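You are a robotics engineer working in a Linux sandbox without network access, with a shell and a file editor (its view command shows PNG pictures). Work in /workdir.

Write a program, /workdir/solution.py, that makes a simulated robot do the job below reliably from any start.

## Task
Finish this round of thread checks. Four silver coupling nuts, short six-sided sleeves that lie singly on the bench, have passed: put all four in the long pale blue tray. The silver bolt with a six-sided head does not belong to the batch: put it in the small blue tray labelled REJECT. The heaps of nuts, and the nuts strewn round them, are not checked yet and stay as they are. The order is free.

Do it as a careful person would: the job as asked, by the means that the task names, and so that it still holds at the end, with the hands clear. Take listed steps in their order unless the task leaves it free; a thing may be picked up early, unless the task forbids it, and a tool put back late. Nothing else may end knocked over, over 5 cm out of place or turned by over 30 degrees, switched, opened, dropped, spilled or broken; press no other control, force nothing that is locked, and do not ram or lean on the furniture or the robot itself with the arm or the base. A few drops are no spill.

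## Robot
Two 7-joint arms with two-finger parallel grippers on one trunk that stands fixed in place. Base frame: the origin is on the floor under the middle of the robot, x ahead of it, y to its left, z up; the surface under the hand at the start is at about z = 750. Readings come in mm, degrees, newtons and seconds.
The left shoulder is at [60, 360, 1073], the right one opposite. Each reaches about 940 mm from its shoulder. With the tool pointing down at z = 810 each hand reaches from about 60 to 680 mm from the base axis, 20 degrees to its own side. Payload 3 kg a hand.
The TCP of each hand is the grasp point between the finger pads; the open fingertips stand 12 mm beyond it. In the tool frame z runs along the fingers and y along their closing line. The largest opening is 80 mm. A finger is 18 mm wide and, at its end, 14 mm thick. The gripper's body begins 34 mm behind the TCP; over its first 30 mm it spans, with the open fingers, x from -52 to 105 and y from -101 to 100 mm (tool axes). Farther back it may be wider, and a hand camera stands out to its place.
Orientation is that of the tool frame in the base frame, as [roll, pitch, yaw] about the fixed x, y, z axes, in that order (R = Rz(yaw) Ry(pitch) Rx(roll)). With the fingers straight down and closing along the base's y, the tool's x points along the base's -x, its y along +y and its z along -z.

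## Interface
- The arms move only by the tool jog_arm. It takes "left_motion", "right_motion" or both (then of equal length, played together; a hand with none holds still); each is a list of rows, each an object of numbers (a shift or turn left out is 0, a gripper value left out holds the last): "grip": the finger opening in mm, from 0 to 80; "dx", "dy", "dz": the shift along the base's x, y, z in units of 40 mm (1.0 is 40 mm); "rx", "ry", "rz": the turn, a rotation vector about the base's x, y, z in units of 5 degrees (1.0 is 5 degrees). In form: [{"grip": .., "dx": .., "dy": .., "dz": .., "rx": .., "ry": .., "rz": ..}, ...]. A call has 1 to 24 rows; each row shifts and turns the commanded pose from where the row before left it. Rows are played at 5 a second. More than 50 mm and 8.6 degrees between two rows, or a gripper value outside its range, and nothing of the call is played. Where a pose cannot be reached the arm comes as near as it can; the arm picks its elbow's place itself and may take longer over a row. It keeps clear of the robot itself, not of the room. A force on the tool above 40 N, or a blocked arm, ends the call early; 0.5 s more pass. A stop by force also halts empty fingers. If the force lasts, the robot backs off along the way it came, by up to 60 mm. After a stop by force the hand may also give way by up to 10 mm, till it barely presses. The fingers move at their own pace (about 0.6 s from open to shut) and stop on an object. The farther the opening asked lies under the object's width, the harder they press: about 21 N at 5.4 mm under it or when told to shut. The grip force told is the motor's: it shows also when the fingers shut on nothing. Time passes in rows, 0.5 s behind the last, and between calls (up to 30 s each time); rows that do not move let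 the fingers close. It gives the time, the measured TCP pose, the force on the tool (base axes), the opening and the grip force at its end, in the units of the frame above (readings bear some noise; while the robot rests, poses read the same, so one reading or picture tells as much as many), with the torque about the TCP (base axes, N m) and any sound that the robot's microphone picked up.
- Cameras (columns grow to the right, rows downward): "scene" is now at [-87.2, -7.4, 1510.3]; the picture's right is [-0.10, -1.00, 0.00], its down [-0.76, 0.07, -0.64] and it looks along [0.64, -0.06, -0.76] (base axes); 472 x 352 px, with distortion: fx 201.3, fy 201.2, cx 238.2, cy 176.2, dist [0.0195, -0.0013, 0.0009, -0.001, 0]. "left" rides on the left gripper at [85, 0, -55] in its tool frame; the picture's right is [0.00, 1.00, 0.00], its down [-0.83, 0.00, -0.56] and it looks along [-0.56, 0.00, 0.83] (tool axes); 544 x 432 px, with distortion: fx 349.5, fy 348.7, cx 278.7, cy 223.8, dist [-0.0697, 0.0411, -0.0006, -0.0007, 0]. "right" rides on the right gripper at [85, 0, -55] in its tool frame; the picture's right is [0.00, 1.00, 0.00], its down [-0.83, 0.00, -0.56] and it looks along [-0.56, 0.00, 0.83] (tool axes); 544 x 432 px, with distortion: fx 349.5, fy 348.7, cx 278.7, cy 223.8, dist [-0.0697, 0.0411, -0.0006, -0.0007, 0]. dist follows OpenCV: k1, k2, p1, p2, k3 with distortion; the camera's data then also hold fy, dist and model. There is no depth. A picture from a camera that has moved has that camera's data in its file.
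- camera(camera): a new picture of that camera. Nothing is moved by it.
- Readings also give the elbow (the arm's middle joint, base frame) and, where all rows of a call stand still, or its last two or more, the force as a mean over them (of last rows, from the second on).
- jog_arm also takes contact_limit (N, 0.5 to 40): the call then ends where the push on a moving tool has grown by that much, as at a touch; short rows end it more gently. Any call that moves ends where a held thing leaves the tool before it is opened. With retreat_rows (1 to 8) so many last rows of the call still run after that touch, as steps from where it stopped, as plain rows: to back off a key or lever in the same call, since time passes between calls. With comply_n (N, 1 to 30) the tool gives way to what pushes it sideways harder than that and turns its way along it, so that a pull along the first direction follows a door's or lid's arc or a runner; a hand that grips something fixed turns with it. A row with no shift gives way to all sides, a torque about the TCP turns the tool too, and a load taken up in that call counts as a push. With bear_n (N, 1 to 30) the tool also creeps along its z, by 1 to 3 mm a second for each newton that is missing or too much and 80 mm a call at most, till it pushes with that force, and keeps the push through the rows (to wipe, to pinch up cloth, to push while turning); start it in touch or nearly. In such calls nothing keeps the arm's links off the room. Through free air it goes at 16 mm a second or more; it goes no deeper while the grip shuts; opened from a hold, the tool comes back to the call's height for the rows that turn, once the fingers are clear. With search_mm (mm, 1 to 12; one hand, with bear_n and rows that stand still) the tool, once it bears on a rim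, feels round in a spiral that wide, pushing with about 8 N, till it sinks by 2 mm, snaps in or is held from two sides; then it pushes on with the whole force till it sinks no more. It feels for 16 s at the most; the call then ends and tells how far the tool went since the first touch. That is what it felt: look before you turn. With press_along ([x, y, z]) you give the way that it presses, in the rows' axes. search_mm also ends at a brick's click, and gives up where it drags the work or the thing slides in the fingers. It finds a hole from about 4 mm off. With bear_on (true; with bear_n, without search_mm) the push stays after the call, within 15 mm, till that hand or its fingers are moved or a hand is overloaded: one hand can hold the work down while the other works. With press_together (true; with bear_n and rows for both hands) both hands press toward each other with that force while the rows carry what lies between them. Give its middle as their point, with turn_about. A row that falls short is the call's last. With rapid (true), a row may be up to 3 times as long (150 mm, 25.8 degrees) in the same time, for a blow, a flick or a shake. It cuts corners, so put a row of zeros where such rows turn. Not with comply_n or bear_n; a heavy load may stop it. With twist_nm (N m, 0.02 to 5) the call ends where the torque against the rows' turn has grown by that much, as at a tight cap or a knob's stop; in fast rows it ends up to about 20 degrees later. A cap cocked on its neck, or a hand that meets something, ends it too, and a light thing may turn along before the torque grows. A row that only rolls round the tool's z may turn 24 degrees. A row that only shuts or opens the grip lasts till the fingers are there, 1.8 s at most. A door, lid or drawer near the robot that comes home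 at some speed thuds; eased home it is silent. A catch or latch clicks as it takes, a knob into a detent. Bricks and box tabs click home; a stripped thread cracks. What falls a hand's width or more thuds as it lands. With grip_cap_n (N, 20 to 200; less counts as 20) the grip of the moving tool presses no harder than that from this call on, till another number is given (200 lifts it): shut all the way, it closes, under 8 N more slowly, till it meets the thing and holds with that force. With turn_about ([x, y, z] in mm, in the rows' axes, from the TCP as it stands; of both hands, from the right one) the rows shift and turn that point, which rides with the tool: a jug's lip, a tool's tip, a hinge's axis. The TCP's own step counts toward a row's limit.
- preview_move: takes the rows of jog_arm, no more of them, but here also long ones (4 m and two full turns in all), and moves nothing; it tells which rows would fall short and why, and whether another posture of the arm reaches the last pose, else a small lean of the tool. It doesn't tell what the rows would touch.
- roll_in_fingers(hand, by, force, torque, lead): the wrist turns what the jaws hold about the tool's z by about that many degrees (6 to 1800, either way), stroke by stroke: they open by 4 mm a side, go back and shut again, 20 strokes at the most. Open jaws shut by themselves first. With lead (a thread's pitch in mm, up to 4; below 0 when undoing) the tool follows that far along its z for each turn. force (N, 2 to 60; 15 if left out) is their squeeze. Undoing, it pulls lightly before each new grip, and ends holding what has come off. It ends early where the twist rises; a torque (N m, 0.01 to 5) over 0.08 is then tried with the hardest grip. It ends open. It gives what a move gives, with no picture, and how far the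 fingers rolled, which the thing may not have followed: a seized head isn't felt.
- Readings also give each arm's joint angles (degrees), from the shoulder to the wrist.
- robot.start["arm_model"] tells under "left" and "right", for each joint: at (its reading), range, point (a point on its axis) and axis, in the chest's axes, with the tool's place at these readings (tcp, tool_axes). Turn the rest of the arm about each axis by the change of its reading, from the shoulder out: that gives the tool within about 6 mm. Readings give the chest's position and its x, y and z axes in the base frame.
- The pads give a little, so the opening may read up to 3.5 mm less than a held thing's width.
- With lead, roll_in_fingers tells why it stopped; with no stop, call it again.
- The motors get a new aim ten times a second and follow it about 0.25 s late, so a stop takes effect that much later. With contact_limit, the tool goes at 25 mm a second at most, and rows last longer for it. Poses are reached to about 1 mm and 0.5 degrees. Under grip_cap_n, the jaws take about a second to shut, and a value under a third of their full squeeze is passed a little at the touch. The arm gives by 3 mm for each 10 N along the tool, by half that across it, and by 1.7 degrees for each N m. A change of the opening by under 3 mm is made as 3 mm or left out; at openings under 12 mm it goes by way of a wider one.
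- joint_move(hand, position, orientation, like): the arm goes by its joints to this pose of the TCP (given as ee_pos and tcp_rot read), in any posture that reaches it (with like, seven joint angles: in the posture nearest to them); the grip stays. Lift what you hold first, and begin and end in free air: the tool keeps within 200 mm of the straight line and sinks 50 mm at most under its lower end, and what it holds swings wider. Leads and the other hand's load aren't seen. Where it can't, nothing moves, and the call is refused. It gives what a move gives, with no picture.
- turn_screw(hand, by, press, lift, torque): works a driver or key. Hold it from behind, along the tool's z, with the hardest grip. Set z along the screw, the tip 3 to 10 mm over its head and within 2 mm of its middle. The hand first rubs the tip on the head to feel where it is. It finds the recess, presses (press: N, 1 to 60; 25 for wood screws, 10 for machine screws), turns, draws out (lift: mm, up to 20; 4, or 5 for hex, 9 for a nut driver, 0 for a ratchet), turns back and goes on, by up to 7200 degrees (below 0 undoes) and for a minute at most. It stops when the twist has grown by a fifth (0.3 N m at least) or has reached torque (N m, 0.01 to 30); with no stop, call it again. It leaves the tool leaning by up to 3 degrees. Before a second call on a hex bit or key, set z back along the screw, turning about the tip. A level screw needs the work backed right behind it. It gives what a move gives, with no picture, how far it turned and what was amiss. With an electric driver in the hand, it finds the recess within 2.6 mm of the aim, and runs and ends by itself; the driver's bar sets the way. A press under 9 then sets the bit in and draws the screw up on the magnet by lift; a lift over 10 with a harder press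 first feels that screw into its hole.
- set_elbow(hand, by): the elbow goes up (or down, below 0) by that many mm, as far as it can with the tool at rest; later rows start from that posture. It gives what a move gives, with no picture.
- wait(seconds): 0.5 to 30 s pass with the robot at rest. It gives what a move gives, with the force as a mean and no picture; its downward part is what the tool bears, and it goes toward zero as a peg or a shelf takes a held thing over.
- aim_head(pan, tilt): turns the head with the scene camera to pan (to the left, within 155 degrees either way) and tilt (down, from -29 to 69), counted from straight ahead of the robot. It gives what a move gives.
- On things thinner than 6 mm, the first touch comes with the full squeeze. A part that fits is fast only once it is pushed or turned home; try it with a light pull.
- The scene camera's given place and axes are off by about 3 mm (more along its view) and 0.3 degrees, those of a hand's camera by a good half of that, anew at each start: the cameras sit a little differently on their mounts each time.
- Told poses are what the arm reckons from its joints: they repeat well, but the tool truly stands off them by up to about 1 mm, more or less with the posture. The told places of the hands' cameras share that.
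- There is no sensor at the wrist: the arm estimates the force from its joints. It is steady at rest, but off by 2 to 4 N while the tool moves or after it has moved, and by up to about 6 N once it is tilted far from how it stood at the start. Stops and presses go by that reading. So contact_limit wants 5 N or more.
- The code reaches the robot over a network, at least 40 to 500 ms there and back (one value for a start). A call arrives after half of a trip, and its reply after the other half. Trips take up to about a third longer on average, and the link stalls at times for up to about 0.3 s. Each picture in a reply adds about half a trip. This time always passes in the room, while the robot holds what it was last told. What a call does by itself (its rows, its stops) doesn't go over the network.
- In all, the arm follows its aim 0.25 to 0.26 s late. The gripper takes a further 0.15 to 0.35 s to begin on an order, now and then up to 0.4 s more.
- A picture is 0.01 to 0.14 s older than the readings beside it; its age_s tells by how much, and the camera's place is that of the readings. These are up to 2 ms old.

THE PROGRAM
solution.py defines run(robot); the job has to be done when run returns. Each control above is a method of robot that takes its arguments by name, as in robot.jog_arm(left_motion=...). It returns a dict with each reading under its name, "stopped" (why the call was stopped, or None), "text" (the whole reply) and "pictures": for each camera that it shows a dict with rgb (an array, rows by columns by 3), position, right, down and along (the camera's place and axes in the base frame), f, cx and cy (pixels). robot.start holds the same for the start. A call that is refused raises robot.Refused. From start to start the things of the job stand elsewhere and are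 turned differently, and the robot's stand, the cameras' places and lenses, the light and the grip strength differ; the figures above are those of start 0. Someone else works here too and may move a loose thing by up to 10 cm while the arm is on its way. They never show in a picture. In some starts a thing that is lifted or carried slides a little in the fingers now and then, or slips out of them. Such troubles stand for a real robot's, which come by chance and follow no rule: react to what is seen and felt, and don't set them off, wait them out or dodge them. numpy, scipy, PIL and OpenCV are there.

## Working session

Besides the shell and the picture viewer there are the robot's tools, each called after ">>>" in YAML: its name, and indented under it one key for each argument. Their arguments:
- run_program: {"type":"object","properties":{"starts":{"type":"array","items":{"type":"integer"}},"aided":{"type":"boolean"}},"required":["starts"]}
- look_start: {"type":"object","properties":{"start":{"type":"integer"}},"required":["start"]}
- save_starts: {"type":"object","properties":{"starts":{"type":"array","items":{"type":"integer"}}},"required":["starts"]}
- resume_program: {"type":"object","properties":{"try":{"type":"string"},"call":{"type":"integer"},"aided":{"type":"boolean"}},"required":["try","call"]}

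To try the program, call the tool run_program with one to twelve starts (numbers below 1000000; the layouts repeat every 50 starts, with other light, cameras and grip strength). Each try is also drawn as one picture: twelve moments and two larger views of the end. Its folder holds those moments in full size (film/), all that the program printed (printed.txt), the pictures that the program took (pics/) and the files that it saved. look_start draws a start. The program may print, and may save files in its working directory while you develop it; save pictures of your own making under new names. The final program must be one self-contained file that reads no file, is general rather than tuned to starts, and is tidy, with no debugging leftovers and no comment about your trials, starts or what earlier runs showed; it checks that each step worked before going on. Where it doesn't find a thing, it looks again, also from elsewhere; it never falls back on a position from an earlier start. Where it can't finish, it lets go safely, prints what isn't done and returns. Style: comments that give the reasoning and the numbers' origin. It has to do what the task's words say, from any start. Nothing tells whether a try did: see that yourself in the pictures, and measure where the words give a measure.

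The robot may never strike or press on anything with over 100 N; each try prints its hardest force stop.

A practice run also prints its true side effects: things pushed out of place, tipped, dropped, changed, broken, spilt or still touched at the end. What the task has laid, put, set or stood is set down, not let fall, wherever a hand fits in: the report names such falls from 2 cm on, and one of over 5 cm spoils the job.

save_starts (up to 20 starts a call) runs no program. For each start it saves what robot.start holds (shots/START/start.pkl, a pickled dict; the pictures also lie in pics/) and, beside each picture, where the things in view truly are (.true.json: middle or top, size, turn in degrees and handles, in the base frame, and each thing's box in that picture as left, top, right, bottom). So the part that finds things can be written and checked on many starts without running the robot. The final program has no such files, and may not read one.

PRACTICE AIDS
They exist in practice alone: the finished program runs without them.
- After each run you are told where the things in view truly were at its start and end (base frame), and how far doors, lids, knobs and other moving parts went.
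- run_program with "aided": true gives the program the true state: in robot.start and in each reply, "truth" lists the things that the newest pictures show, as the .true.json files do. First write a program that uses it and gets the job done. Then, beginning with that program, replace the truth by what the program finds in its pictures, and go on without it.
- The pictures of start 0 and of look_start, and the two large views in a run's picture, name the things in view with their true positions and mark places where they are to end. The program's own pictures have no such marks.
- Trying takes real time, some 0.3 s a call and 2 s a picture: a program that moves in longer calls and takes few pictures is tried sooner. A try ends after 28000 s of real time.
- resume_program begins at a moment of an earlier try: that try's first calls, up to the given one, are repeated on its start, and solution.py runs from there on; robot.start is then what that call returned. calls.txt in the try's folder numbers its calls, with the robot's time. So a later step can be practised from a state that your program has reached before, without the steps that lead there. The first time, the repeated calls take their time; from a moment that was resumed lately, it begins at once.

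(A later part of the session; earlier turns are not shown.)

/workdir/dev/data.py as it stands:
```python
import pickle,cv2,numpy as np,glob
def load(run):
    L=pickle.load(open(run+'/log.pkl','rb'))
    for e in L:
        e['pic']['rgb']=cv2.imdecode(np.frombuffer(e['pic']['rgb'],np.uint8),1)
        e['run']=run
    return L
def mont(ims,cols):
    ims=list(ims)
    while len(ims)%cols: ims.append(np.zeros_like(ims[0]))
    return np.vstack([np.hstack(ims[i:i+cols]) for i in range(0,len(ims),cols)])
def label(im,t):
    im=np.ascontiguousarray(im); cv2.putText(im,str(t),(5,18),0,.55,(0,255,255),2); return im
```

View /workdir/dev/m.png

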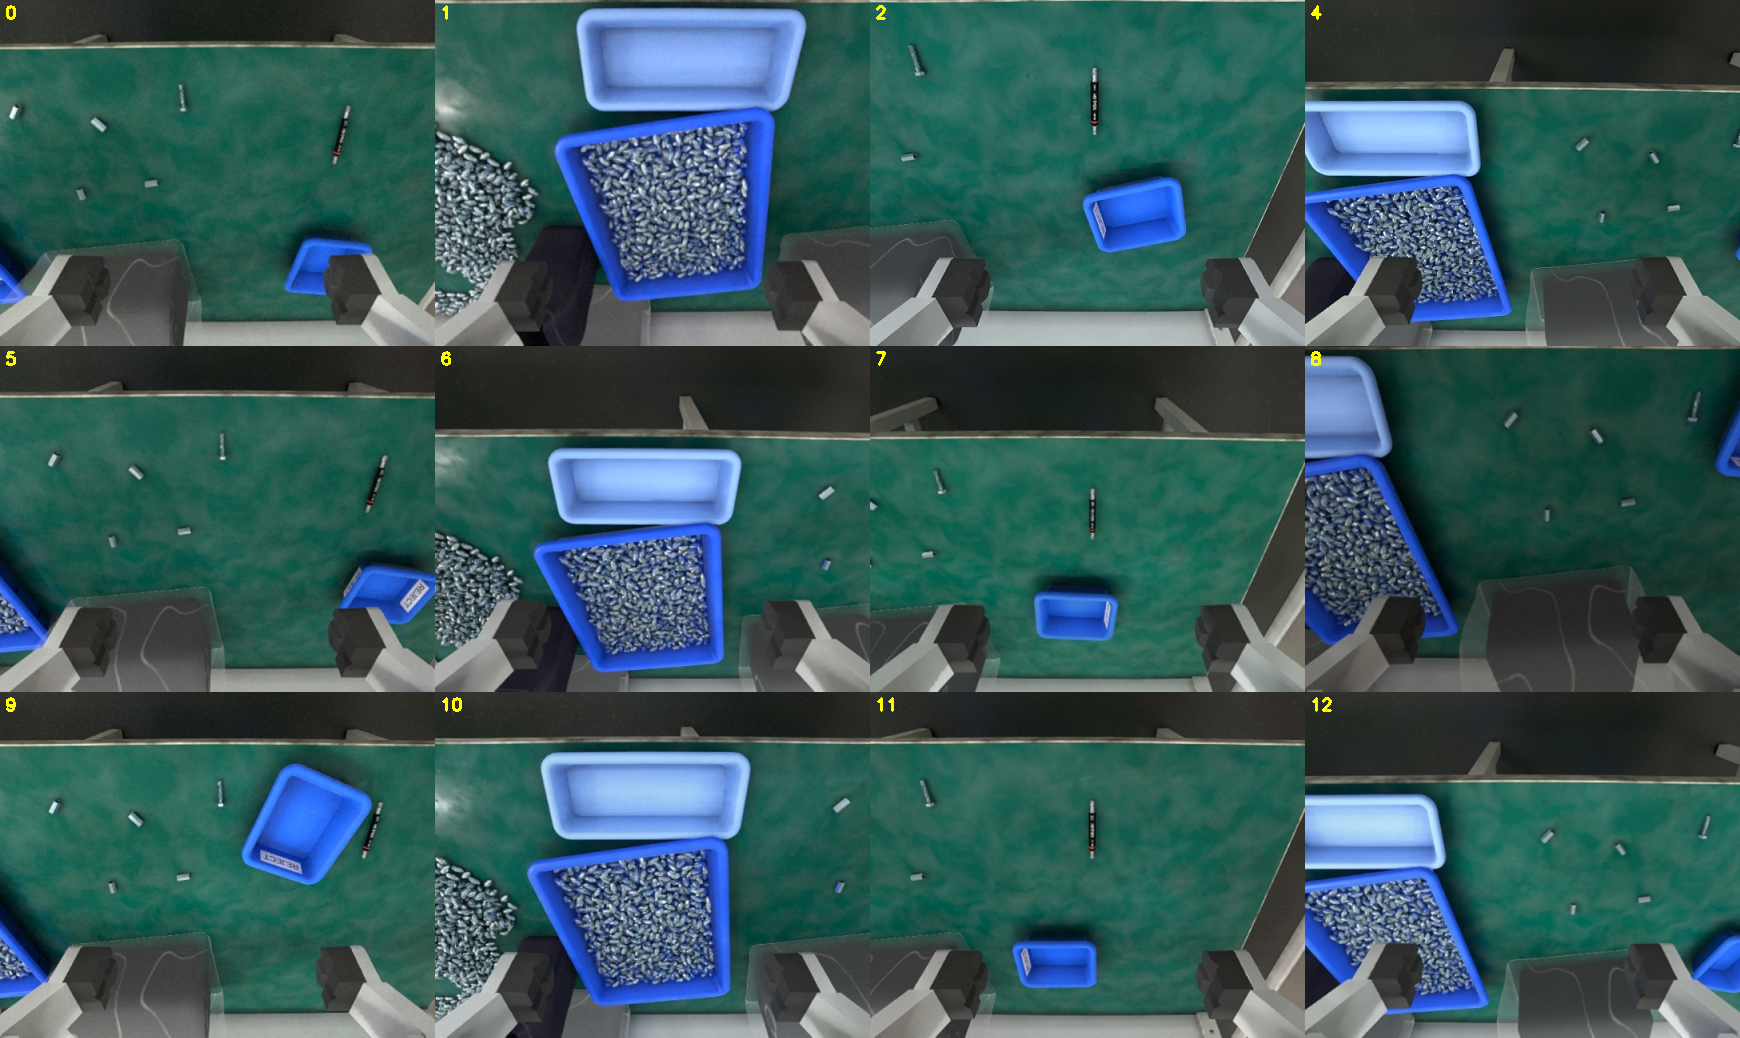

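```bash
cd /workdir && cp solution.py dev/aided1.py && cat > solution.py <<'E'
import numpy as np, pickle, cv2
from scipy.spatial.transform import Rotation as Rot
NUTHAND='right'
LOG=open('dbg.txt','w')
def say(*a): print(*a,file=LOG,flush=True)
SH={'left':np.array([60,360,1073.]),'right':np.array([60,-360,1073.])}
def lean(h,p):
    d=np.array(p)-SH[h]; r=np.hypot(d[0],d[1])
    a=np.radians(np.arange(-30,30.1,.25))
    w=np.hypot(r+207*np.sin(a)-88*np.cos(a),d[2]+207*np.cos(a)+88*np.sin(a))
    cost=np.abs(a)+10*np.maximum(0,np.maximum(232-w,w-695))
    a=a[np.argmin(cost)]
    return a*np.array([-d[1],d[0],0])/r
def ori(h,p,yaw):
    return Rot.from_rotvec(lean(h,p))*Rot.from_euler('xyz',[180,0,180+yaw],degrees=True)

class B:
    def __init__(s,robot):
        s.r=robot; s.last=robot.start; s.log=[]; s.yaw={'left':0,'right':0}
    def pose(s,h):
        return np.array(s.last[h+'_ee_pos']),Rot.from_euler('xyz',s.last[h+'_tcp_rot'],degrees=True)
    def rows(s,h,p,yaw,grip=None,step=40):
        p0,R0=s.pose(h); p=np.array(p,float); y0=s.yaw[h]
        n=int(max(1,np.ceil(np.linalg.norm(p-p0)/step),np.ceil(abs(yaw-y0)/7)))
        while True:
            rows=[]; q,Q=p0,R0
            for i in range(1,n+1):
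                q2=p0+(p-p0)*i/n; Q2=ori(h,q2,y0+(yaw-y0)*i/n)
                d=(q2-q)/40; w=np.degrees((Q2*Q.inv()).as_rotvec())/5
                rows.append(dict(dx=d[0],dy=d[1],dz=d[2],rx=w[0],ry=w[1],rz=w[2]))
                if grip is not None: rows[-1]['grip']=grip
                q,Q=q2,Q2
            if max(np.linalg.norm([r['rx'],r['ry'],r['rz']]) for r in rows)<1.65 or n>60: return rows
            n+=1
    def move(s,h,p,yaw,grip=None,step=40,**k):
        rows=s.rows(h,p,yaw,grip,step)
        for i in range(0,len(rows),24):
            s.last=s.r.jog_arm(**{h+'_motion':rows[i:i+24]},**k)
            if s.last['stopped']: break
        s.yaw[h]=yaw
        e=np.linalg.norm(s.pose(h)[0]-p)
        bad=(s.last['stopped'] or e>4) and 'contact_limit' not in k
        say('BAD' if bad else '   ',s.last['time_s'],h,np.round(p),round(yaw),round(np.degrees(np.linalg.norm(lean(h,p)))),'->',s.last[h+'_ee_pos'],(s.last['stopped'] or '')[:150],s.last[h+'_width'],np.round(s.last[h+'_joint angles']).astype(int),np.round(s.last[h+'_elbow']).astype(int))
        return s.last['stopped']
    def pic(s,c,tag):
        r=s.r.camera(camera=c)
        p=dict(r['pictures'][c]); p['rgb']=cv2.imencode('.png',p['rgb'])[1].tobytes()
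        s.log.append(dict(tag=tag,cam=c,pic=p,truth=r['truth'],state={k:v for k,v in s.last.items() if k.startswith(c)},t=s.last['time_s']))
        return r['truth']

def near(T,name,c):
    L=[t for t in T if name in t['name']]
    return min(L,key=lambda t:np.hypot(t['centre'][0]-c[0],t['centre'][1]-c[1])) if L else None

def run(robot):
    b=B(robot)
    try: job(b)
    finally: pickle.dump(b.log,open('log.pkl','wb'))

def survey(b,tag):
    T={}
    for yl,yr in ((160,-300),(400,-80)):
        b.move('right',[320,min(yr,-220),1060],0,grip=80)
        b.move('left',[320,yl,1060],0,grip=80)
        b.move('right',[320,yr,1060],0,grip=80)
        for h in ('left','right'):
            for t in b.pic(h,tag): T[tuple(t['centre'])]=t
    return list(T.values())
PARK={'left':[380,500,1060],'right':[300,-680,1100]}
def job(b):
    T=survey(b,'survey')
    r=b.r.preview_move(left_motion=[dict(dx=2),dict(dx=20)]); say(r)
    r=b.r.preview_move(left_motion=[dict(dx=2)]); say(r)
    nuts=sorted([t for t in T if t['name']=='coupling nut'],key=lambda t:t['centre'][1])
    bolt=near(T,'bolt',(0,0)); rej=near(T,'reject',(0,0)); pale=near(T,'pale',(0,0))
    b.move('right',PARK['right'],0)
    todo=[('left',bolt,rej,(0,0))]+[(NUTHAND,t,pale,o) for t,o in zip(nuts,((-10,-35),(10,-5),(-10,25),(10,55)))]
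    for h,t,tray,off in todo:
        for attempt in range(5):
            c=t['centre']; az=np.degrees(np.arctan2(c[1]-SH[h][1],c[0]-60))
            yaw=t['yaw']+(90 if t is bolt else 0); mid=az*.7
            yaw=(yaw-mid+90)%180-90+mid
            b.move(h,[c[0],c[1],850],yaw,grip=36)
            t2=near(b.pic(h,'hover'),t['name'],c)
            if t2 is None or np.hypot(*np.subtract(t2['centre'],c)[:2])>3:
                say('MOVED at hover',t['name'],c,t['yaw'],t2 and (t2['centre'],t2['yaw']),b.last['time_s'])
                b.move(h,[c[0]-60,c[1],980],0)
                t=near(b.pic(h,'high'),t['name'],c); say('  now',t['centre'],t['yaw'],t['tilt']); continue
            b.move(h,[c[0],c[1],773],yaw,step=20)
            b.move(h,[c[0],c[1],758],yaw,step=1.2,contact_limit=5)
            z=b.pose(h)[0][2]
            b.move(h,[c[0],c[1],z+.5],yaw,grip=0)
            say('GRASP',t['name'],'touch',z,'width',b.last[h+'_width'],b.last['time_s'])
            zc=tray['foot_top_z'][1]+12+9
            st=b.move(h,[c[0],c[1],zc],yaw,step=15)
            b.pic(h,'held')
            g=np.array(tray['centre'][:2])+off
            ty=0
            if not st and tray is pale: st=b.move(h,[g[0],pale['centre'][1]+170,zc],ty,step=35)
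            if not st: st=b.move(h,[g[0],g[1],zc],ty,step=35)
            if st or b.last[h+'_width']<2:
                say('LOST',b.last['text'].split('\n')[-2:],b.last[h+'_ee_pos'],b.last[h+'_width'])
                p=b.pose(h)[0]
                b.move(h,[p[0]-30,p[1],950],0,grip=30)
                t=near(b.pic(h,'high'),t['name'],p); say('  now',t['centre'],t['yaw'],t['tilt'])
                if np.hypot(*np.subtract(t['centre'],tray['centre'])[:2])<60: break
                continue
            t2=near(b.pic(h,'overtray'),tray['name'],g)
            if t2 is not None and np.hypot(*np.subtract(t2['centre'],tray['centre'])[:2])>2:
                say('TRAY MOVED',tray['centre'],t2['centre'],t2['yaw']); tray.update(t2)
                g=np.array(tray['centre'][:2])+off
                b.move(h,[g[0],g[1],zc],ty,step=35)
            b.move(h,[g[0],g[1],790],ty,step=15)
            b.move(h,[g[0],g[1],760],ty,step=1.5,contact_limit=5)
            p=b.pose(h)[0]; say('SET',p,b.last[h+'_width'],round(np.degrees(np.linalg.norm(lean(h,p)))))
            b.move(h,p+[0,0,2],ty)
            b.move(h,p+[0,0,2],ty,grip=b.last[h+'_width']+9)
            b.move(h,[p[0],p[1],820],ty,step=20)
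            b.move(h,[tray['centre'][0],tray['centre'][1],900],ty,grip=80)
            b.pic(h,'after')
            break
        if tray is rej and NUTHAND=='right': b.move('left',PARK['left'],0)
        elif tray is pale:
            p=b.pose(h)[0]; b.move(h,[p[0],p[1]+150,900],0)
    b.move('left',[330,250,1060],0)
    b.move('right',[330,-200,1060],0)
    b.pic('left','final'); b.pic('right','final')
E
```

```text
(no output)
```

>>> run_program:
  starts: [27,28,20,26,23,58]
  aided: true

```text
start 27: the program ran to its end; ended at 156 s after 106 calls; force stops 0; side effects: none; picture: runs/006_start27/film.png
truly, at the start (base frame, mm): coupling nut middle [470.0, -50.0, 754.0], turned -90.0 degrees; pale blue tray middle [312.0, -365.0, 770.0], turned -90.0 degrees; 30 mm hex bolt middle [313.0, 129.0, 754.0], turned -90.0 degrees; reject tray middle [431.0, 223.0, 772.0], turned 4.0 degrees; wide clear plastic bag middle [700.0, -20.0, 835.0]; shallow parts tray middle [555.0, -372.0, 775.0], turned 9.0 degrees; wide black foam block middle [700.0, -20.0, 819.0], turned -82.0 degrees; thread gauge middle [369.0, 350.0, 754.0], turned -90.0 degrees; black fabric pouch middle [653.0, -568.0, 838.0]
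truly, at the end (base frame, mm): coupling nut middle [315.0, -369.0, 758.0], turned -178.0 degrees; pale blue tray middle [312.0, -365.0, 770.0], turned -90.0 degrees; coupling nut middle [299.0, -340.0, 758.0], turned 0.0 degrees; coupling nut middle [322.0, -310.0, 758.0], turned 0.0 degrees; coupling nut middle [298.0, -399.0, 758.0], turned 5.0 degrees; 30 mm hex bolt middle [432.0, 222.0, 757.0], turned -92.0 degrees; reject tray middle [431.0, 223.0, 772.0], turned 4.0 degrees; thread gauge middle [369.0, 350.0, 754.0], turned -90.0 degrees; shallow parts tray middle [555.0, -372.0, 775.0], turned 9.0 degrees

start 28: the program ran to its end; ended at 194 s after 106 calls; force stops 0; side effects: none; picture: runs/006_start28/film.png
truly, at the start (base frame, mm): coupling nut middle [470.0, 0.0, 754.0], turned -90.0 degrees; pale blue tray middle [312.0, -315.0, 770.0], turned -90.0 degrees; coupling nut middle [450.0, 120.0, 754.0], turned 10.0 degrees; reject tray middle [651.0, 400.0, 772.0], turned 144.0 degrees; thread gauge middle [368.0, 400.0, 754.0], turned -90.0 degrees; wide clear plastic bag middle [700.0, 30.0, 835.0]; wide black foam block middle [700.0, 30.0, 819.0], turned -82.0 degrees; shallow parts tray middle [555.0, -322.0, 775.0], turned 9.0 degrees
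truly, at the end (base frame, mm): coupling nut middle [315.0, -320.0, 758.0], turned 178.0 degrees; pale blue tray middle [312.0, -315.0, 770.0], turned -90.0 degrees; coupling nut middle [300.0, -291.0, 758.0], turned -1.0 degrees; coupling nut middle [320.0, -261.0, 758.0], turned 0.0 degrees; coupling nut middle [299.0, -351.0, 758.0], turned 0.0 degrees; 30 mm hex bolt middle [650.0, 398.0, 757.0], turned -91.0 degrees; reject tray middle [651.0, 400.0, 772.0], turned 144.0 degrees; thread gauge middle [368.0, 400.0, 754.0], turned -90.0 degrees; shallow parts tray middle [555.0, -322.0, 775.0], turned 9.0 degrees

start 20: the program ran to its end; ended at 161 s after 106 calls; force stops 0; side effects: none; picture: runs/006_start20/film.png
truly, at the start (base frame, mm): pale blue tray middle [312.0, -265.0, 770.0], turned -90.0 degrees; reject tray middle [555.0, 351.0, 772.0], turned 158.0 degrees; wide clear plastic bag middle [700.0, 80.0, 835.0]; wide black foam block middle [700.0, 80.0, 819.0], turned -82.0 degrees; shallow parts tray middle [555.0, -272.0, 775.0], turned 9.0 degrees; thread gauge middle [368.0, 450.0, 754.0], turned -90.0 degrees; narrow clear plastic bag middle [817.0, -420.0, 868.0]; narrow black foam block middle [817.0, -425.0, 849.0], turned -90.0 degrees; black fabric pouch middle [653.0, -468.0, 838.0]
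truly, at the end (base frame, mm): coupling nut middle [320.0, -270.0, 758.0], turned -180.0 degrees; pale blue tray middle [312.0, -265.0, 770.0], turned -90.0 degrees; coupling nut middle [301.0, -241.0, 758.0], turned 180.0 degrees; coupling nut middle [322.0, -211.0, 758.0], turned 0.0 degrees; coupling nut middle [298.0, -300.0, 758.0], turned -8.0 degrees; 30 mm hex bolt middle [556.0, 349.0, 757.0], turned -95.0 degrees; reject tray middle [555.0, 351.0, 772.0], turned 158.0 degrees; thread gauge middle [368.0, 450.0, 754.0], turned -90.0 degrees; shallow parts tray middle [555.0, -272.0, 775.0], turned 9.0 degrees

start 26: the program ran to its end; ended at 152 s after 106 calls; force stops 0; side effects: none; picture: runs/006_start26/film.png
truly, at the start (base frame, mm): pale blue tray middle [362.0, -365.0, 770.0], turned -90.0 degrees; reject tray middle [657.0, 270.0, 772.0], turned -83.0 degrees; shallow parts tray middle [605.0, -372.0, 775.0], turned 9.0 degrees; black fabric pouch middle [703.0, -568.0, 838.0]; wide clear plastic bag middle [750.0, -20.0, 835.0]; wide black foam block middle [750.0, -20.0, 819.0], turned -82.0 degrees; thread gauge middle [419.0, 350.0, 754.0], turned -90.0 degrees; narrow clear plastic bag middle [867.0, -520.0, 868.0]; narrow black foam block middle [867.0, -525.0, 849.0], turned -90.0 degrees
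truly, at the end (base frame, mm): coupling nut middle [373.0, -370.0, 758.0], turned 180.0 degrees; pale blue tray middle [362.0, -365.0, 770.0], turned -90.0 degrees; coupling nut middle [350.0, -340.0, 758.0], turned 0.0 degrees; coupling nut middle [371.0, -310.0, 758.0], turned 0.0 degrees; coupling nut middle [352.0, -400.0, 758.0], turned 0.0 degrees; 30 mm hex bolt middle [658.0, 273.0, 757.0], turned -173.0 degrees; reject tray middle [657.0, 270.0, 772.0], turned -83.0 degrees; thread gauge middle [419.0, 350.0, 754.0], turned -90.0 degrees; shallow parts tray middle [605.0, -372.0, 775.0], turned 9.0 degrees

start 23: the program ran to its end; ended at 147 s after 106 calls; force stops 0; side effects: none; picture: runs/006_start23/film.png
truly, at the start (base frame, mm): coupling nut middle [570.0, 50.0, 754.0], turned -90.0 degrees; pale blue tray middle [412.0, -265.0, 770.0], turned -90.0 degrees; coupling nut middle [450.0, 110.0, 754.0], turned -50.0 degrees; coupling nut middle [550.0, 170.0, 754.0], turned 10.0 degrees; coupling nut middle [430.0, 0.0, 754.0], turned 50.0 degrees; reject tray middle [746.0, 349.0, 772.0], turned -62.0 degrees; shallow parts tray middle [655.0, -272.0, 775.0], turned 9.0 degrees; thread gauge middle [469.0, 450.0, 754.0], turned -90.0 degrees; wide clear plastic bag middle [800.0, 80.0, 835.0]; wide black foam block middle [800.0, 80.0, 819.0], turned -82.0 degrees
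truly, at the end (base frame, mm): coupling nut middle [422.0, -270.0, 758.0], turned 180.0 degrees; pale blue tray middle [412.0, -265.0, 770.0], turned -90.0 degrees; coupling nut middle [401.0, -241.0, 758.0], turned 0.0 degrees; coupling nut middle [422.0, -210.0, 758.0], turned 0.0 degrees; coupling nut middle [403.0, -301.0, 758.0], turned 0.0 degrees; 30 mm hex bolt middle [746.0, 346.0, 757.0], turned -93.0 degrees; reject tray middle [747.0, 349.0, 772.0], turned -62.0 degrees; thread gauge middle [469.0, 450.0, 754.0], turned -90.0 degrees; shallow parts tray middle [655.0, -272.0, 775.0], turned 9.0 degrees

start 58: the program ran to its end; ended at 176 s after 107 calls; force stops 0; side effects: none; picture: runs/006_start58/film.png
truly, at the start (base frame, mm): coupling nut middle [470.0, -50.0, 754.0], turned -90.0 degrees; pale blue tray middle [312.0, -365.0, 770.0], turned -90.0 degrees; reject tray middle [320.0, 226.0, 772.0], turned -95.0 degrees; shallow parts tray middle [555.0, -372.0, 775.0], turned 9.0 degrees; thread gauge middle [368.0, 350.0, 754.0], turned -90.0 degrees; black fabric pouch middle [653.0, -568.0, 838.0]; wide clear plastic bag middle [700.0, -20.0, 835.0]; wide black foam block middle [700.0, -20.0, 819.0], turned -82.0 degrees; narrow clear plastic bag middle [817.0, -520.0, 868.0]; narrow black foam block middle [817.0, -525.0, 849.0], turned -90.0 degrees
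truly, at the end (base frame, mm): coupling nut middle [314.0, -370.0, 758.0], turned -179.0 degrees; pale blue tray middle [312.0, -365.0, 770.0], turned -90.0 degrees; coupling nut middle [297.0, -340.0, 758.0], turned 0.0 degrees; coupling nut middle [319.0, -311.0, 758.0], turned 0.0 degrees; coupling nut middle [300.0, -399.0, 758.0], turned 4.0 degrees; 30 mm hex bolt middle [319.0, 238.0, 757.0], turned -92.0 degrees; reject tray middle [320.0, 236.0, 772.0], turned -94.0 degrees; thread gauge middle [368.0, 350.0, 754.0], turned -90.0 degrees; shallow parts tray middle [555.0, -372.0, 775.0], turned 9.0 degrees
```

```bash
cd /workdir; for s in 27 28 20 26 23 58; do echo "== $s"; grep -E "^(BAD|SET|GRASP|MOVED|LOST|TRAY)" runs/006_start$s/dbg.txt | sed 's/coupling //; s/30 mm hex //' | cut -c1-170 | tr '\n' ';' ; echo; done; grep "^{" runs/006_start27/dbg.txt | cut -c1-900
```

```text
== 27
GRASP bolt touch 762.4 width 4.6 23.5;SET [430.8 222.2 765.6] 4.6 0;GRASP nut touch 762.1 width 19.8 50.6;SET [ 302.1 -399.4  768.1] 19.8 16;GRASP nut touch 762.1 width 19.8 78.5;SET [ 322.7 -369.5  766.9] 19.8 11;GRASP nut touch 761.9 width 19.8 106.6;SET [ 302.  -339.7  772.1] 19.8 17;GRASP nut touch 761.8 width 19.8 133.4;SET [ 322.9 -310.   767.3] 19.8 10;
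== 28
GRASP bolt touch 762.5 width 4.3 30.1;SET [651.5 400.1 767.6] 4.3 0;GRASP nut touch 762.8 width 19.6 65.0;SET [ 302.5 -350.1  767.8] 19.6 17;GRASP nut touch 762.9 width 19.6 98.8;SET [ 323.4 -319.8  767.6] 19.6 10;GRASP nut touch 762.8 width 19.6 132.5;SET [ 302.9 -290.2  768.7] 19.6 14;GRASP nut touch 762.8 width 19.6 165.5;SET [ 321.8 -260.   767.1] 19.6 6;
== 20
GRASP bolt touch 763.7 width 4.4 22.8;SET [554.  350.5 768.3] 4.4 0;GRASP nut touch 762.3 width 19.6 50.4;SET [ 302.1 -300.1  768.5] 19.6 15;GRASP nut touch 762.5 width 19.6 78.3;SET [ 321.3 -269.8  767.5] 19.6 7;GRASP nut touch 762.6 width 19.6 108.1;SET [ 302.4 -240.1  768. ] 19.6 9;GRASP nut touch 762.6 width 19.6 138.2;SET [ 322.5 -210.8  765.8] 19.6 0;
== 26
GRASP bolt touch 761.5 width 4.4 23.4;SET [657.1 270.7 764.7] 4.4 0;GRASP nut touch 762.4 width 19.7 50.7;SET [ 352.  -399.6  765.7] 19.7 1;GRASP nut touch 762.3 width 19.7 77.3;SET [ 372.2 -369.4  765.5] 19.7 0;GRASP nut touch 762.2 width 19.7 104.9;SET [ 351.6 -339.4  765.7] 19.7 2;GRASP nut touch 762.4 width 19.7 130.9;SET [ 372.1 -309.9  765.6] 19.7 0;
== 23
GRASP bolt touch 762.6 width 4.6 21.0;SET [745.7 348.8 765.7] 4.6 0;GRASP nut touch 762.6 width 19.7 48.6;SET [ 403.2 -299.7  766.2] 19.7 0;GRASP nut touch 762.5 width 19.7 74.9;SET [ 421.8 -269.6  765.7] 19.7 0;GRASP nut touch 762.4 width 19.7 101.3;SET [ 401.1 -239.8  765.5] 19.7 0;GRASP nut touch 762.5 width 19.7 126.6;SET [ 422.4 -210.3  765.9] 19.7 0;
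== 58
GRASP bolt touch 762.6 width 4.6 27.1;TRAY MOVED [320.0, 226.0, 772.0] [320.0, 237.0, 772.0] -94.0;SET [320.1 237.  766.2] 4.6 3;GRASP nut touch 762.6 width 19.8 58.1;SET [ 302.4 -399.4  768.4] 19.8 16;GRASP nut touch 762.6 width 19.8 88.8;SET [ 322.2 -369.7  767.2] 19.8 11;GRASP nut touch 762.3 width 19.8 120.2;SET [ 301.8 -340.1  768.1] 19.8 17;GRASP nut touch 762.5 width 19.8 150.4;SET [ 322.1 -310.2  767.5] 19.8 10;
{'stopped': None, 'text': 'left hand would fall short: row 2 (row 2: the arm is stretched; short by 360.0 mm and 0.0 degrees; no clear posture reaches the last pose from here)', 'left hand would fall short': 'row 2 (row 2: the arm is stretched; short by 360.0 mm and 0.0 degrees; no clear posture reaches the last pose from here)', 'truth': [{'name': 'coupling nut', 'centre': [470.0, -50.0, 754.0], 'size': [10.0, 9.0, 20.0], 'yaw': -90.0, 'tilt': 90, 'foot_top_z': [750.0, 759.0]}, {'name': 'pale blue tray', 'centre': [312.0, -365.0, 770.0], 'size': [241.0, 108.0, 40.0], 'yaw': -90.0, 'tilt': 0, 'foot_top_z': [750.0, 790.0]}, {'name': 'coupling nut', 'centre': [350.0, 10.0, 754.0], 'size': [10.0, 9.0, 20.0], 'yaw': -50.0, 'tilt': 90, 'foot_top_z': [750.0, 759.0]}, {'name': 'coupling nut', 'centre': [450.0, 70.0, 754.0], 'size': [10.0, 9.0, 20.0], 'yaw': 10.0, 'tilt': 90, 'foot_top_z': [750.
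{'stopped': None, 'text': 'every row is in reach', 'every row is in reach': '', 'truth': [{'name': 'coupling nut', 'centre': [470.0, -50.0, 754.0], 'size': [10.0, 9.0, 20.0], 'yaw': -90.0, 'tilt': 90, 'foot_top_z': [750.0, 759.0]}, {'name': 'pale blue tray', 'centre': [312.0, -365.0, 770.0], 'size': [241.0, 108.0, 40.0], 'yaw': -90.0, 'tilt': 0, 'foot_top_z': [750.0, 790.0]}, {'name': 'coupling nut', 'centre': [350.0, 10.0, 754.0], 'size': [10.0, 9.0, 20.0], 'yaw': -50.0, 'tilt': 90, 'foot_top_z': [750.0, 759.0]}, {'name': 'coupling nut', 'centre': [450.0, 70.0, 754.0], 'size': [10.0, 9.0, 20.0], 'yaw': 10.0, 'tilt': 90, 'foot_top_z': [750.0, 759.0]}, {'name': 'coupling nut', 'centre': [330.0, -100.0, 754.0], 'size': [10.0, 9.0, 20.0], 'yaw': 50.0, 'tilt': 90, 'foot_top_z': [750.0, 759.0]}, {'name': '30 mm hex bolt', 'centre': [313.0, 129.0, 754.0], 'size': [10.0, 12.0, 34.0], 'yaw': -90
```

```bash
cd /workdir && grep -E "^    " runs/006_start28/dbg.txt | sed -E 's/stopped in row.*(asked|got|row.s line[^0-9]*)//' | awk '{$1=$1};1' | sed -E 's/-> \[[^]]*\]//' | cut -c1-110 | sed -n '7,52p'
```

```text
20.1 right [ 300 -680 1100] 0 0  79.9 [ 2 -41 -46 140 -30 74 -28] [-101 -425 1349]
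22.6 left [313. 179. 850.] 0 2  35.7 [ 19 -10 19 170 8 22 30] [ 74 326 1398]
25.2 left [313. 179. 773.] 0 0  35.7 [ 28 12 1 168 -26 0 54] [ 191 290 1364]
28.4 left [313. 179. 758.] 0 0  35.7 [ 34 15 -5 167 -26 -3 56] [ 199 275 1356]
30.1 left [313. 179. 763.] 0 0  4.3 [ 32 15 -3 167 -27 -2 55] [ 200 279 1357]
32.0 left [313. 179. 816.] 0 1  4.3 [ 9 0 27 171 2 10 33] [ 125 312 1389]
36.1 left [651. 400. 816.] 0 0  4.3 [-13 31 9 117 -9 32 2] [ 289 399 1303]
38.2 left [651. 400. 790.] 0 0  4.3 [-12 34 8 117 -10 30 2] [ 301 401 1290]
42.8 left [651. 400. 760.] 0 0  4.3 [-14 37 9 116 -11 28 4] [ 312 407 1276]
44.0 left [652. 400. 770.] 0 0  4.3 [-14 37 9 116 -11 28 3] [ 311 407 1277]
45.6 left [652. 400. 770.] 0 0  13.3 [-13 37 9 116 -12 28 4] [ 311 406 1277]
47.2 left [652. 400. 820.] 0 0  13.3 [-15 30 11 118 -9 32 2] [ 285 404 1305]
48.8 left [651. 400. 900.] 0 0  79.9 [-15 21 12 118 -7 42 1] [ 247 394 1338]
52.3 left [ 380 500 1060] 0 0  79.9 [-26 -36 2 154 2 61 -25] [ -43 306 1378]
56.9 right [330. -50. 850.] 50 0  35.6 [ 54 4 -5 154 0 22 -1] [ 126 -281 1383]
60.1 right [330. -50. 773.] 50 0  35.6 [ 52 19 -2 152 5 9 -5] [ 174 -219 1345]
63.3 right [330. -50. 758.] 50 0  35.6 [ 51 21 -2 151 5 8 -5] [ 180 -213 1339]
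65.0 right [330. -50. 763.] 50 0  19.6 [ 52 21 -2 151 5 8 -4] [ 178 -212 1339]
66.8 right [330. -50. 811.] 50 0  19.6 [ 53 11 -3 154 3 15 -3] [ 150 -249 1367]
70.1 right [ 302. -145. 811.] 0 0  19.6 [ 57 2 -14 169 3 9 40] [ 128 -293 1385]
72.2 right [ 302. -350. 811.] 0 20  19.6 [ 34 -4 -34 171 -4 32 5] [ 126 -370 1393]
74.4 right [ 302. -350. 790.] 0 18  19.6 [ 36 3 -32 170 4 26 -1] [ 155 -346 1385]
79.1 right [ 302. -350. 760.] 0 16  19.6 [ 37 10 -28 170 21 19 -12] [ 184 -315 1372]
80.3 right [ 302. -350. 770.] 0 17  19.6 [ 37 10 -28 170 19 19 -11] [ 182 -316 1373]
82.0 right [ 302. -350. 770.] 0 17  28.6 [ 37 10 -29 170 19 20 -11] [ 182 -316 1373]
83.6 right [ 302. -350. 820.] 0 20  28.6 [ 38 -6 -39 170 -8 35 8] [ 114 -383 1394]
85.2 right [ 312. -315. 900.] 0 16  79.9 [ 34 -27 -29 170 -16 52 22] [ 17 -437 1387]
87.7 right [ 312. -165. 900.] 0 0  79.9 [ 49 -21 -14 170 -10 31 44] [ 51 -400 1397]
91.3 right [470. 0. 850.] 90 0  35.6 [ 54 21 -12 128 9 32 -55] [ 185 -219 1340]
93.8 right [470. 0. 773.] 90 0  35.6 [ 53 31 -10 126 12 23 -57] [ 213 -183 1300]
97.1 right [470. 0. 758.] 90 0  35.6 [ 51 33 -9 126 13 22 -58] [ 219 -180 1295]
98.8 right [470. 0. 763.] 90 0  19.6 [ 52 33 -9 126 13 22 -58] [ 219 -180 1294]
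100.6 right [470. 0. 811.] 90 0  19.6 [ 53 26 -11 128 10 28 -56] [ 199 -201 1322]
104.9 right [ 322. -145. 811.] 0 0  19.6 [ 75 5 -32 166 13 11 30] [ 127 -279 1382]
107.1 right [ 322. -320. 811.] 0 14  19.6 [ 62 -4 -56 170 -10 26 16] [ 131 -373 1392]
109.2 right [ 322. -320. 790.] 0 12  19.6 [ 65 6 -51 170 17 20 -3] [ 154 -310 1382]
113.8 right [ 322. -320. 760.] 0 10  19.6 [ 55 13 -33 168 42 15 -21] [ 178 -272 1364]
115.0 right [ 323. -320. 770.] 0 10  19.6 [ 56 13 -34 168 41 14 -20] [ 176 -273 1366]
116.7 right [ 323. -320. 770.] 0 10  28.6 [ 56 13 -35 168 40 15 -18] [ 175 -273 1366]
118.3 right [ 323. -320. 820.] 0 14  28.6 [ 66 -9 -63 170 -18 29 21] [ 122 -401 1391]
119.9 right [ 312. -315. 900.] 0 16  79.7 [ 49 -33 -47 169 -29 55 32] [ 23 -495 1368]
122.4 right [ 313. -166. 900.] 0 0  79.7 [ 66 -23 -35 169 -24 33 54] [ 78 -436 1390]
125.0 right [350. 60. 850.] -50 0  36.3 [ 82 18 -26 135 15 29 95] [ 117 -199 1351]
127.5 right [350. 60. 773.] -50 0  36.3 [ 76 29 -18 133 23 21 88] [ 136 -150 1311]
130.8 right [350. 60. 758.] -50 0  36.3 [ 75 31 -16 132 25 20 87] [ 142 -145 1305]
132.5 right [350. 60. 763.] -50 0  19.6 [ 75 31 -16 132 25 20 87] [ 141 -145 1305]
```

```bash
cd /workdir && cp solution.py dev/aided2.py && cat >> dev/data.py <<'E'
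def allruns(pat=('runs/005_*','runs/006_*')):
    for p in pat:
        for r in sorted(glob.glob(p)):
            yield from load(r)
def project(pic,P):
    d=np.asarray(P,float)-pic['position']
    z=d@pic['along']; x=d@pic['right']/z; y=d@pic['down']/z
    k1,k2,p1,p2,k3=pic['dist']; r2=x*x+y*y; s=1+r2*(k1+r2*(k2+r2*k3))
    return np.stack([pic['f']*(x*s+2*p1*x*y+p2*(r2+2*x*x))+pic['cx'],pic['fy']*(y*s+p1*(r2+2*y*y)+2*p2*x*y)+pic['cy']],-1)
def patch(pic,c,z,half,step,yaw=0,img=None):
    a=np.arange(-half,half,step); U,V=np.meshgrid(a,a,indexing='ij')
    cs,sn=np.cos(np.radians(yaw)),np.sin(np.radians(yaw))
    P=np.stack([c[0]+U*cs-V*sn,c[1]+U*sn+V*cs,0*U+z],-1)
    m=project(pic,P).astype(np.float32)
    return cv2.remap(pic['rgb'] if img is None else img,m[...,0],m[...,1],cv2.INTER_LINEAR)
E
python3 - <<'E'
import sys; sys.path.insert(0,'dev')
from data import *
rows={k:[] for k in [('survey','nut'),('survey','bolt'),('hover','nut'),('hover','bolt'),('after','nut'),('after','bolt')]}
for e in allruns():
    for t in e['truth']:
        k=(e['tag'],t['name'].split()[-1])
        if k in rows and 'box' in t:
            uv=project(e['pic'],t['centre'])
            if not(25<uv[0]<520 and 20<uv[1]<300): continue
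            if e['tag']=='hover' and abs(uv[0]-279)>30: continue
            if (e['tag']=='after')!=(t['centre'][2]>755.5): continue
            p=patch(e['pic'],t['centre'],t['centre'][2]+3,28,.5,t['yaw']+90)
            g=cv2.GaussianBlur(p,(0,0),2)[...,0].astype(float)
            con=g[46:66,52:60].mean()-np.median(g)
            rows[k].append((abs(con),p))
ims=[]
for k,L in rows.items():
    L.sort(key=lambda a:a[0]); print(k,len(L),np.round([a[0] for a in L[:4]]),round(L[len(L)//2][0]))
    idx=list(range(7))+list(np.linspace(7,len(L)-1,7).astype(int))
    ims+=[L[min(i,len(L)-1)][1][:,:,::-1] for i in idx]
cv2.imwrite('dev/m.png',mont(ims,14))
E
```

```text
Traceback (most recent call last):
  File "<stdin>", line 18, in <module>
IndexError: list index out of range
```

View /workdir/dev/m.png

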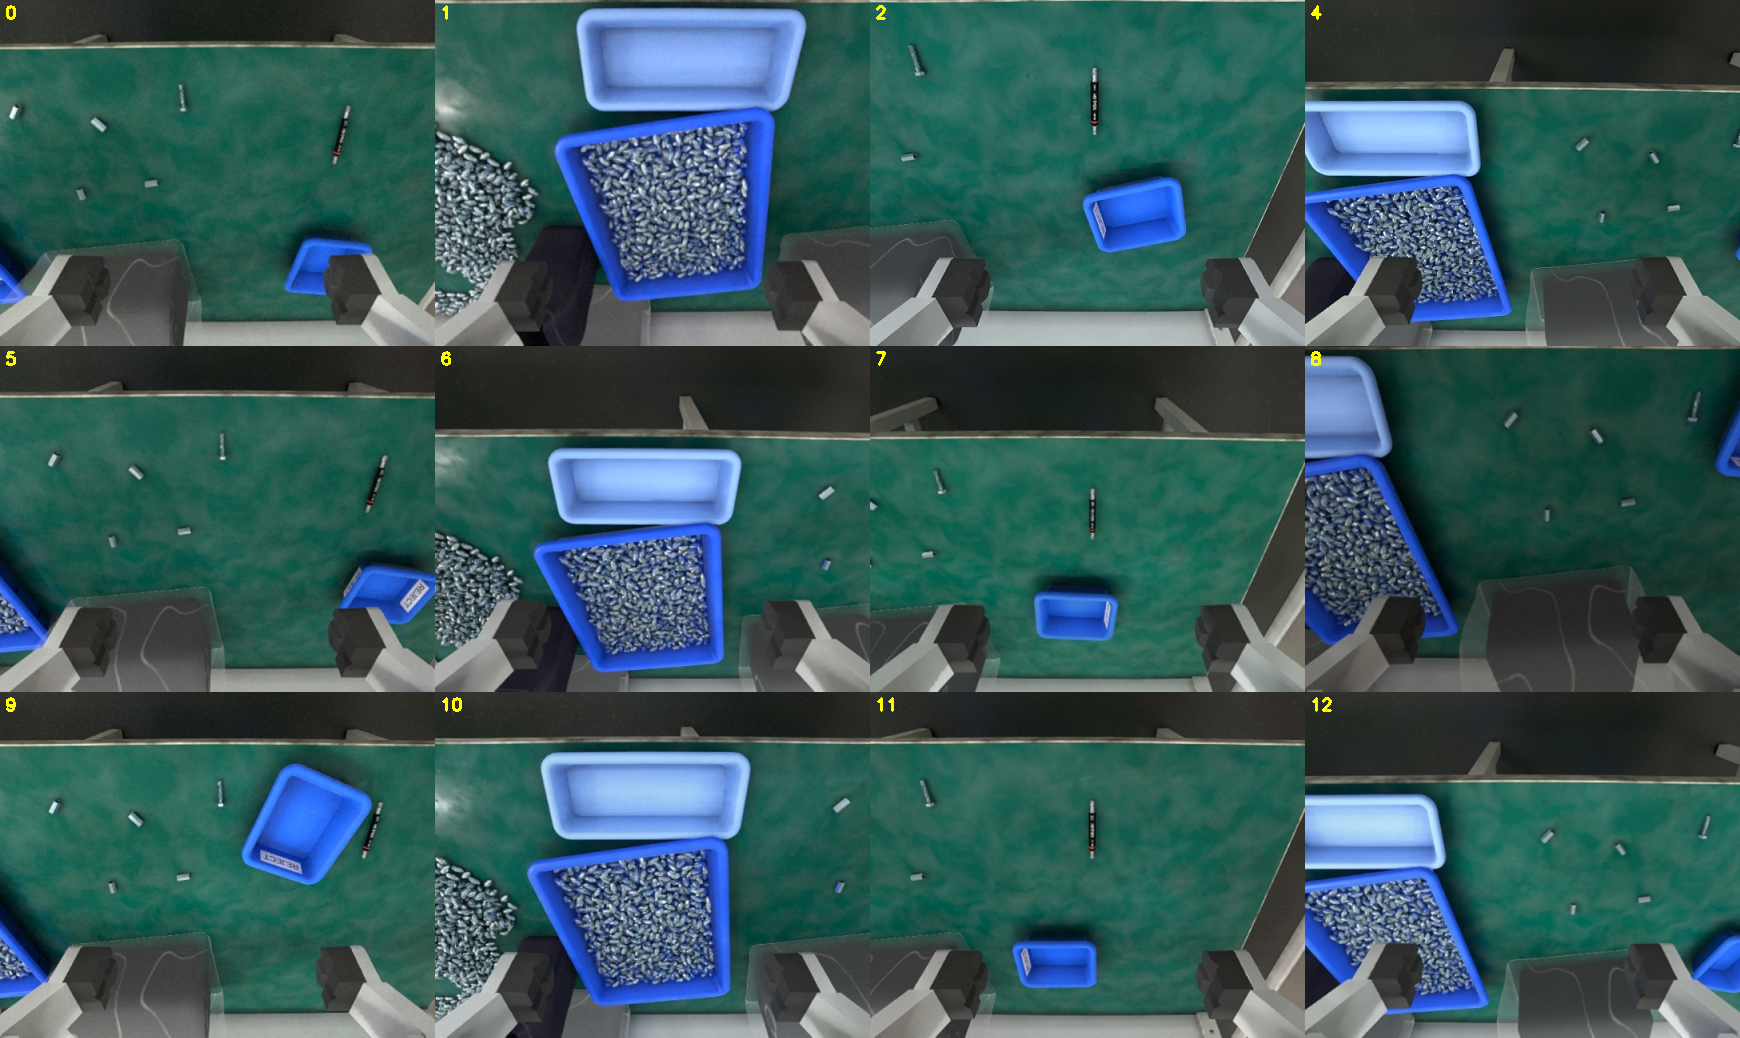

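```bash
cd /workdir && cat > dev/patches.py <<'E'
import sys; sys.path.insert(0,'dev')
from data import *
rows={k:[] for k in [('survey','nut'),('survey','bolt'),('hover','nut'),('hover','bolt'),('after','nut'),('after','bolt')]}
for e in allruns():
    for t in e['truth']:
        k=(e['tag'],t['name'].split()[-1])
        if k in rows:
            uv=project(e['pic'],t['centre'])
            if not(25<uv[0]<520 and 20<uv[1]<300): continue
            if e['tag']=='hover' and abs(uv[0]-279)>30: continue
            if (e['tag']=='after')!=(t['centre'][2]>755.5): continue
            p=patch(e['pic'],t['centre'],t['centre'][2]+3,28,.5,t['yaw']+90)
            g=cv2.GaussianBlur(p,(0,0),2)[...,0].astype(float)
            con=g[46:66,52:60].mean()-np.median(g)
            rows[k].append((abs(con),p))
ims=[]
for k,L in rows.items():
    L.sort(key=lambda a:a[0]); print(k,len(L),np.round([a[0] for a in L[:4]]),round(L[len(L)//2][0]))
    idx=list(range(7))+list(np.linspace(7,len(L)-1,7).astype(int))
    ims+=[L[min(i,len(L)-1)][1][:,:,::-1] for i in idx]
cv2.imwrite('dev/p.png',mont(ims,14))
E
python3 dev/patches.py
```

```text
('survey', 'nut') 187 [ 8. 27. 34. 40.] 89
('survey', 'bolt') 44 [ 4.  9. 10. 11.] 50
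('hover', 'nut') 72 [46. 51. 57. 59.] 90
('hover', 'bolt') 18 [34. 43. 50. 60.] 78
('after', 'nut') 180 [0. 0. 0. 0.] 16
('after', 'bolt') 18 [ 0. 14. 15. 16.] 25
```

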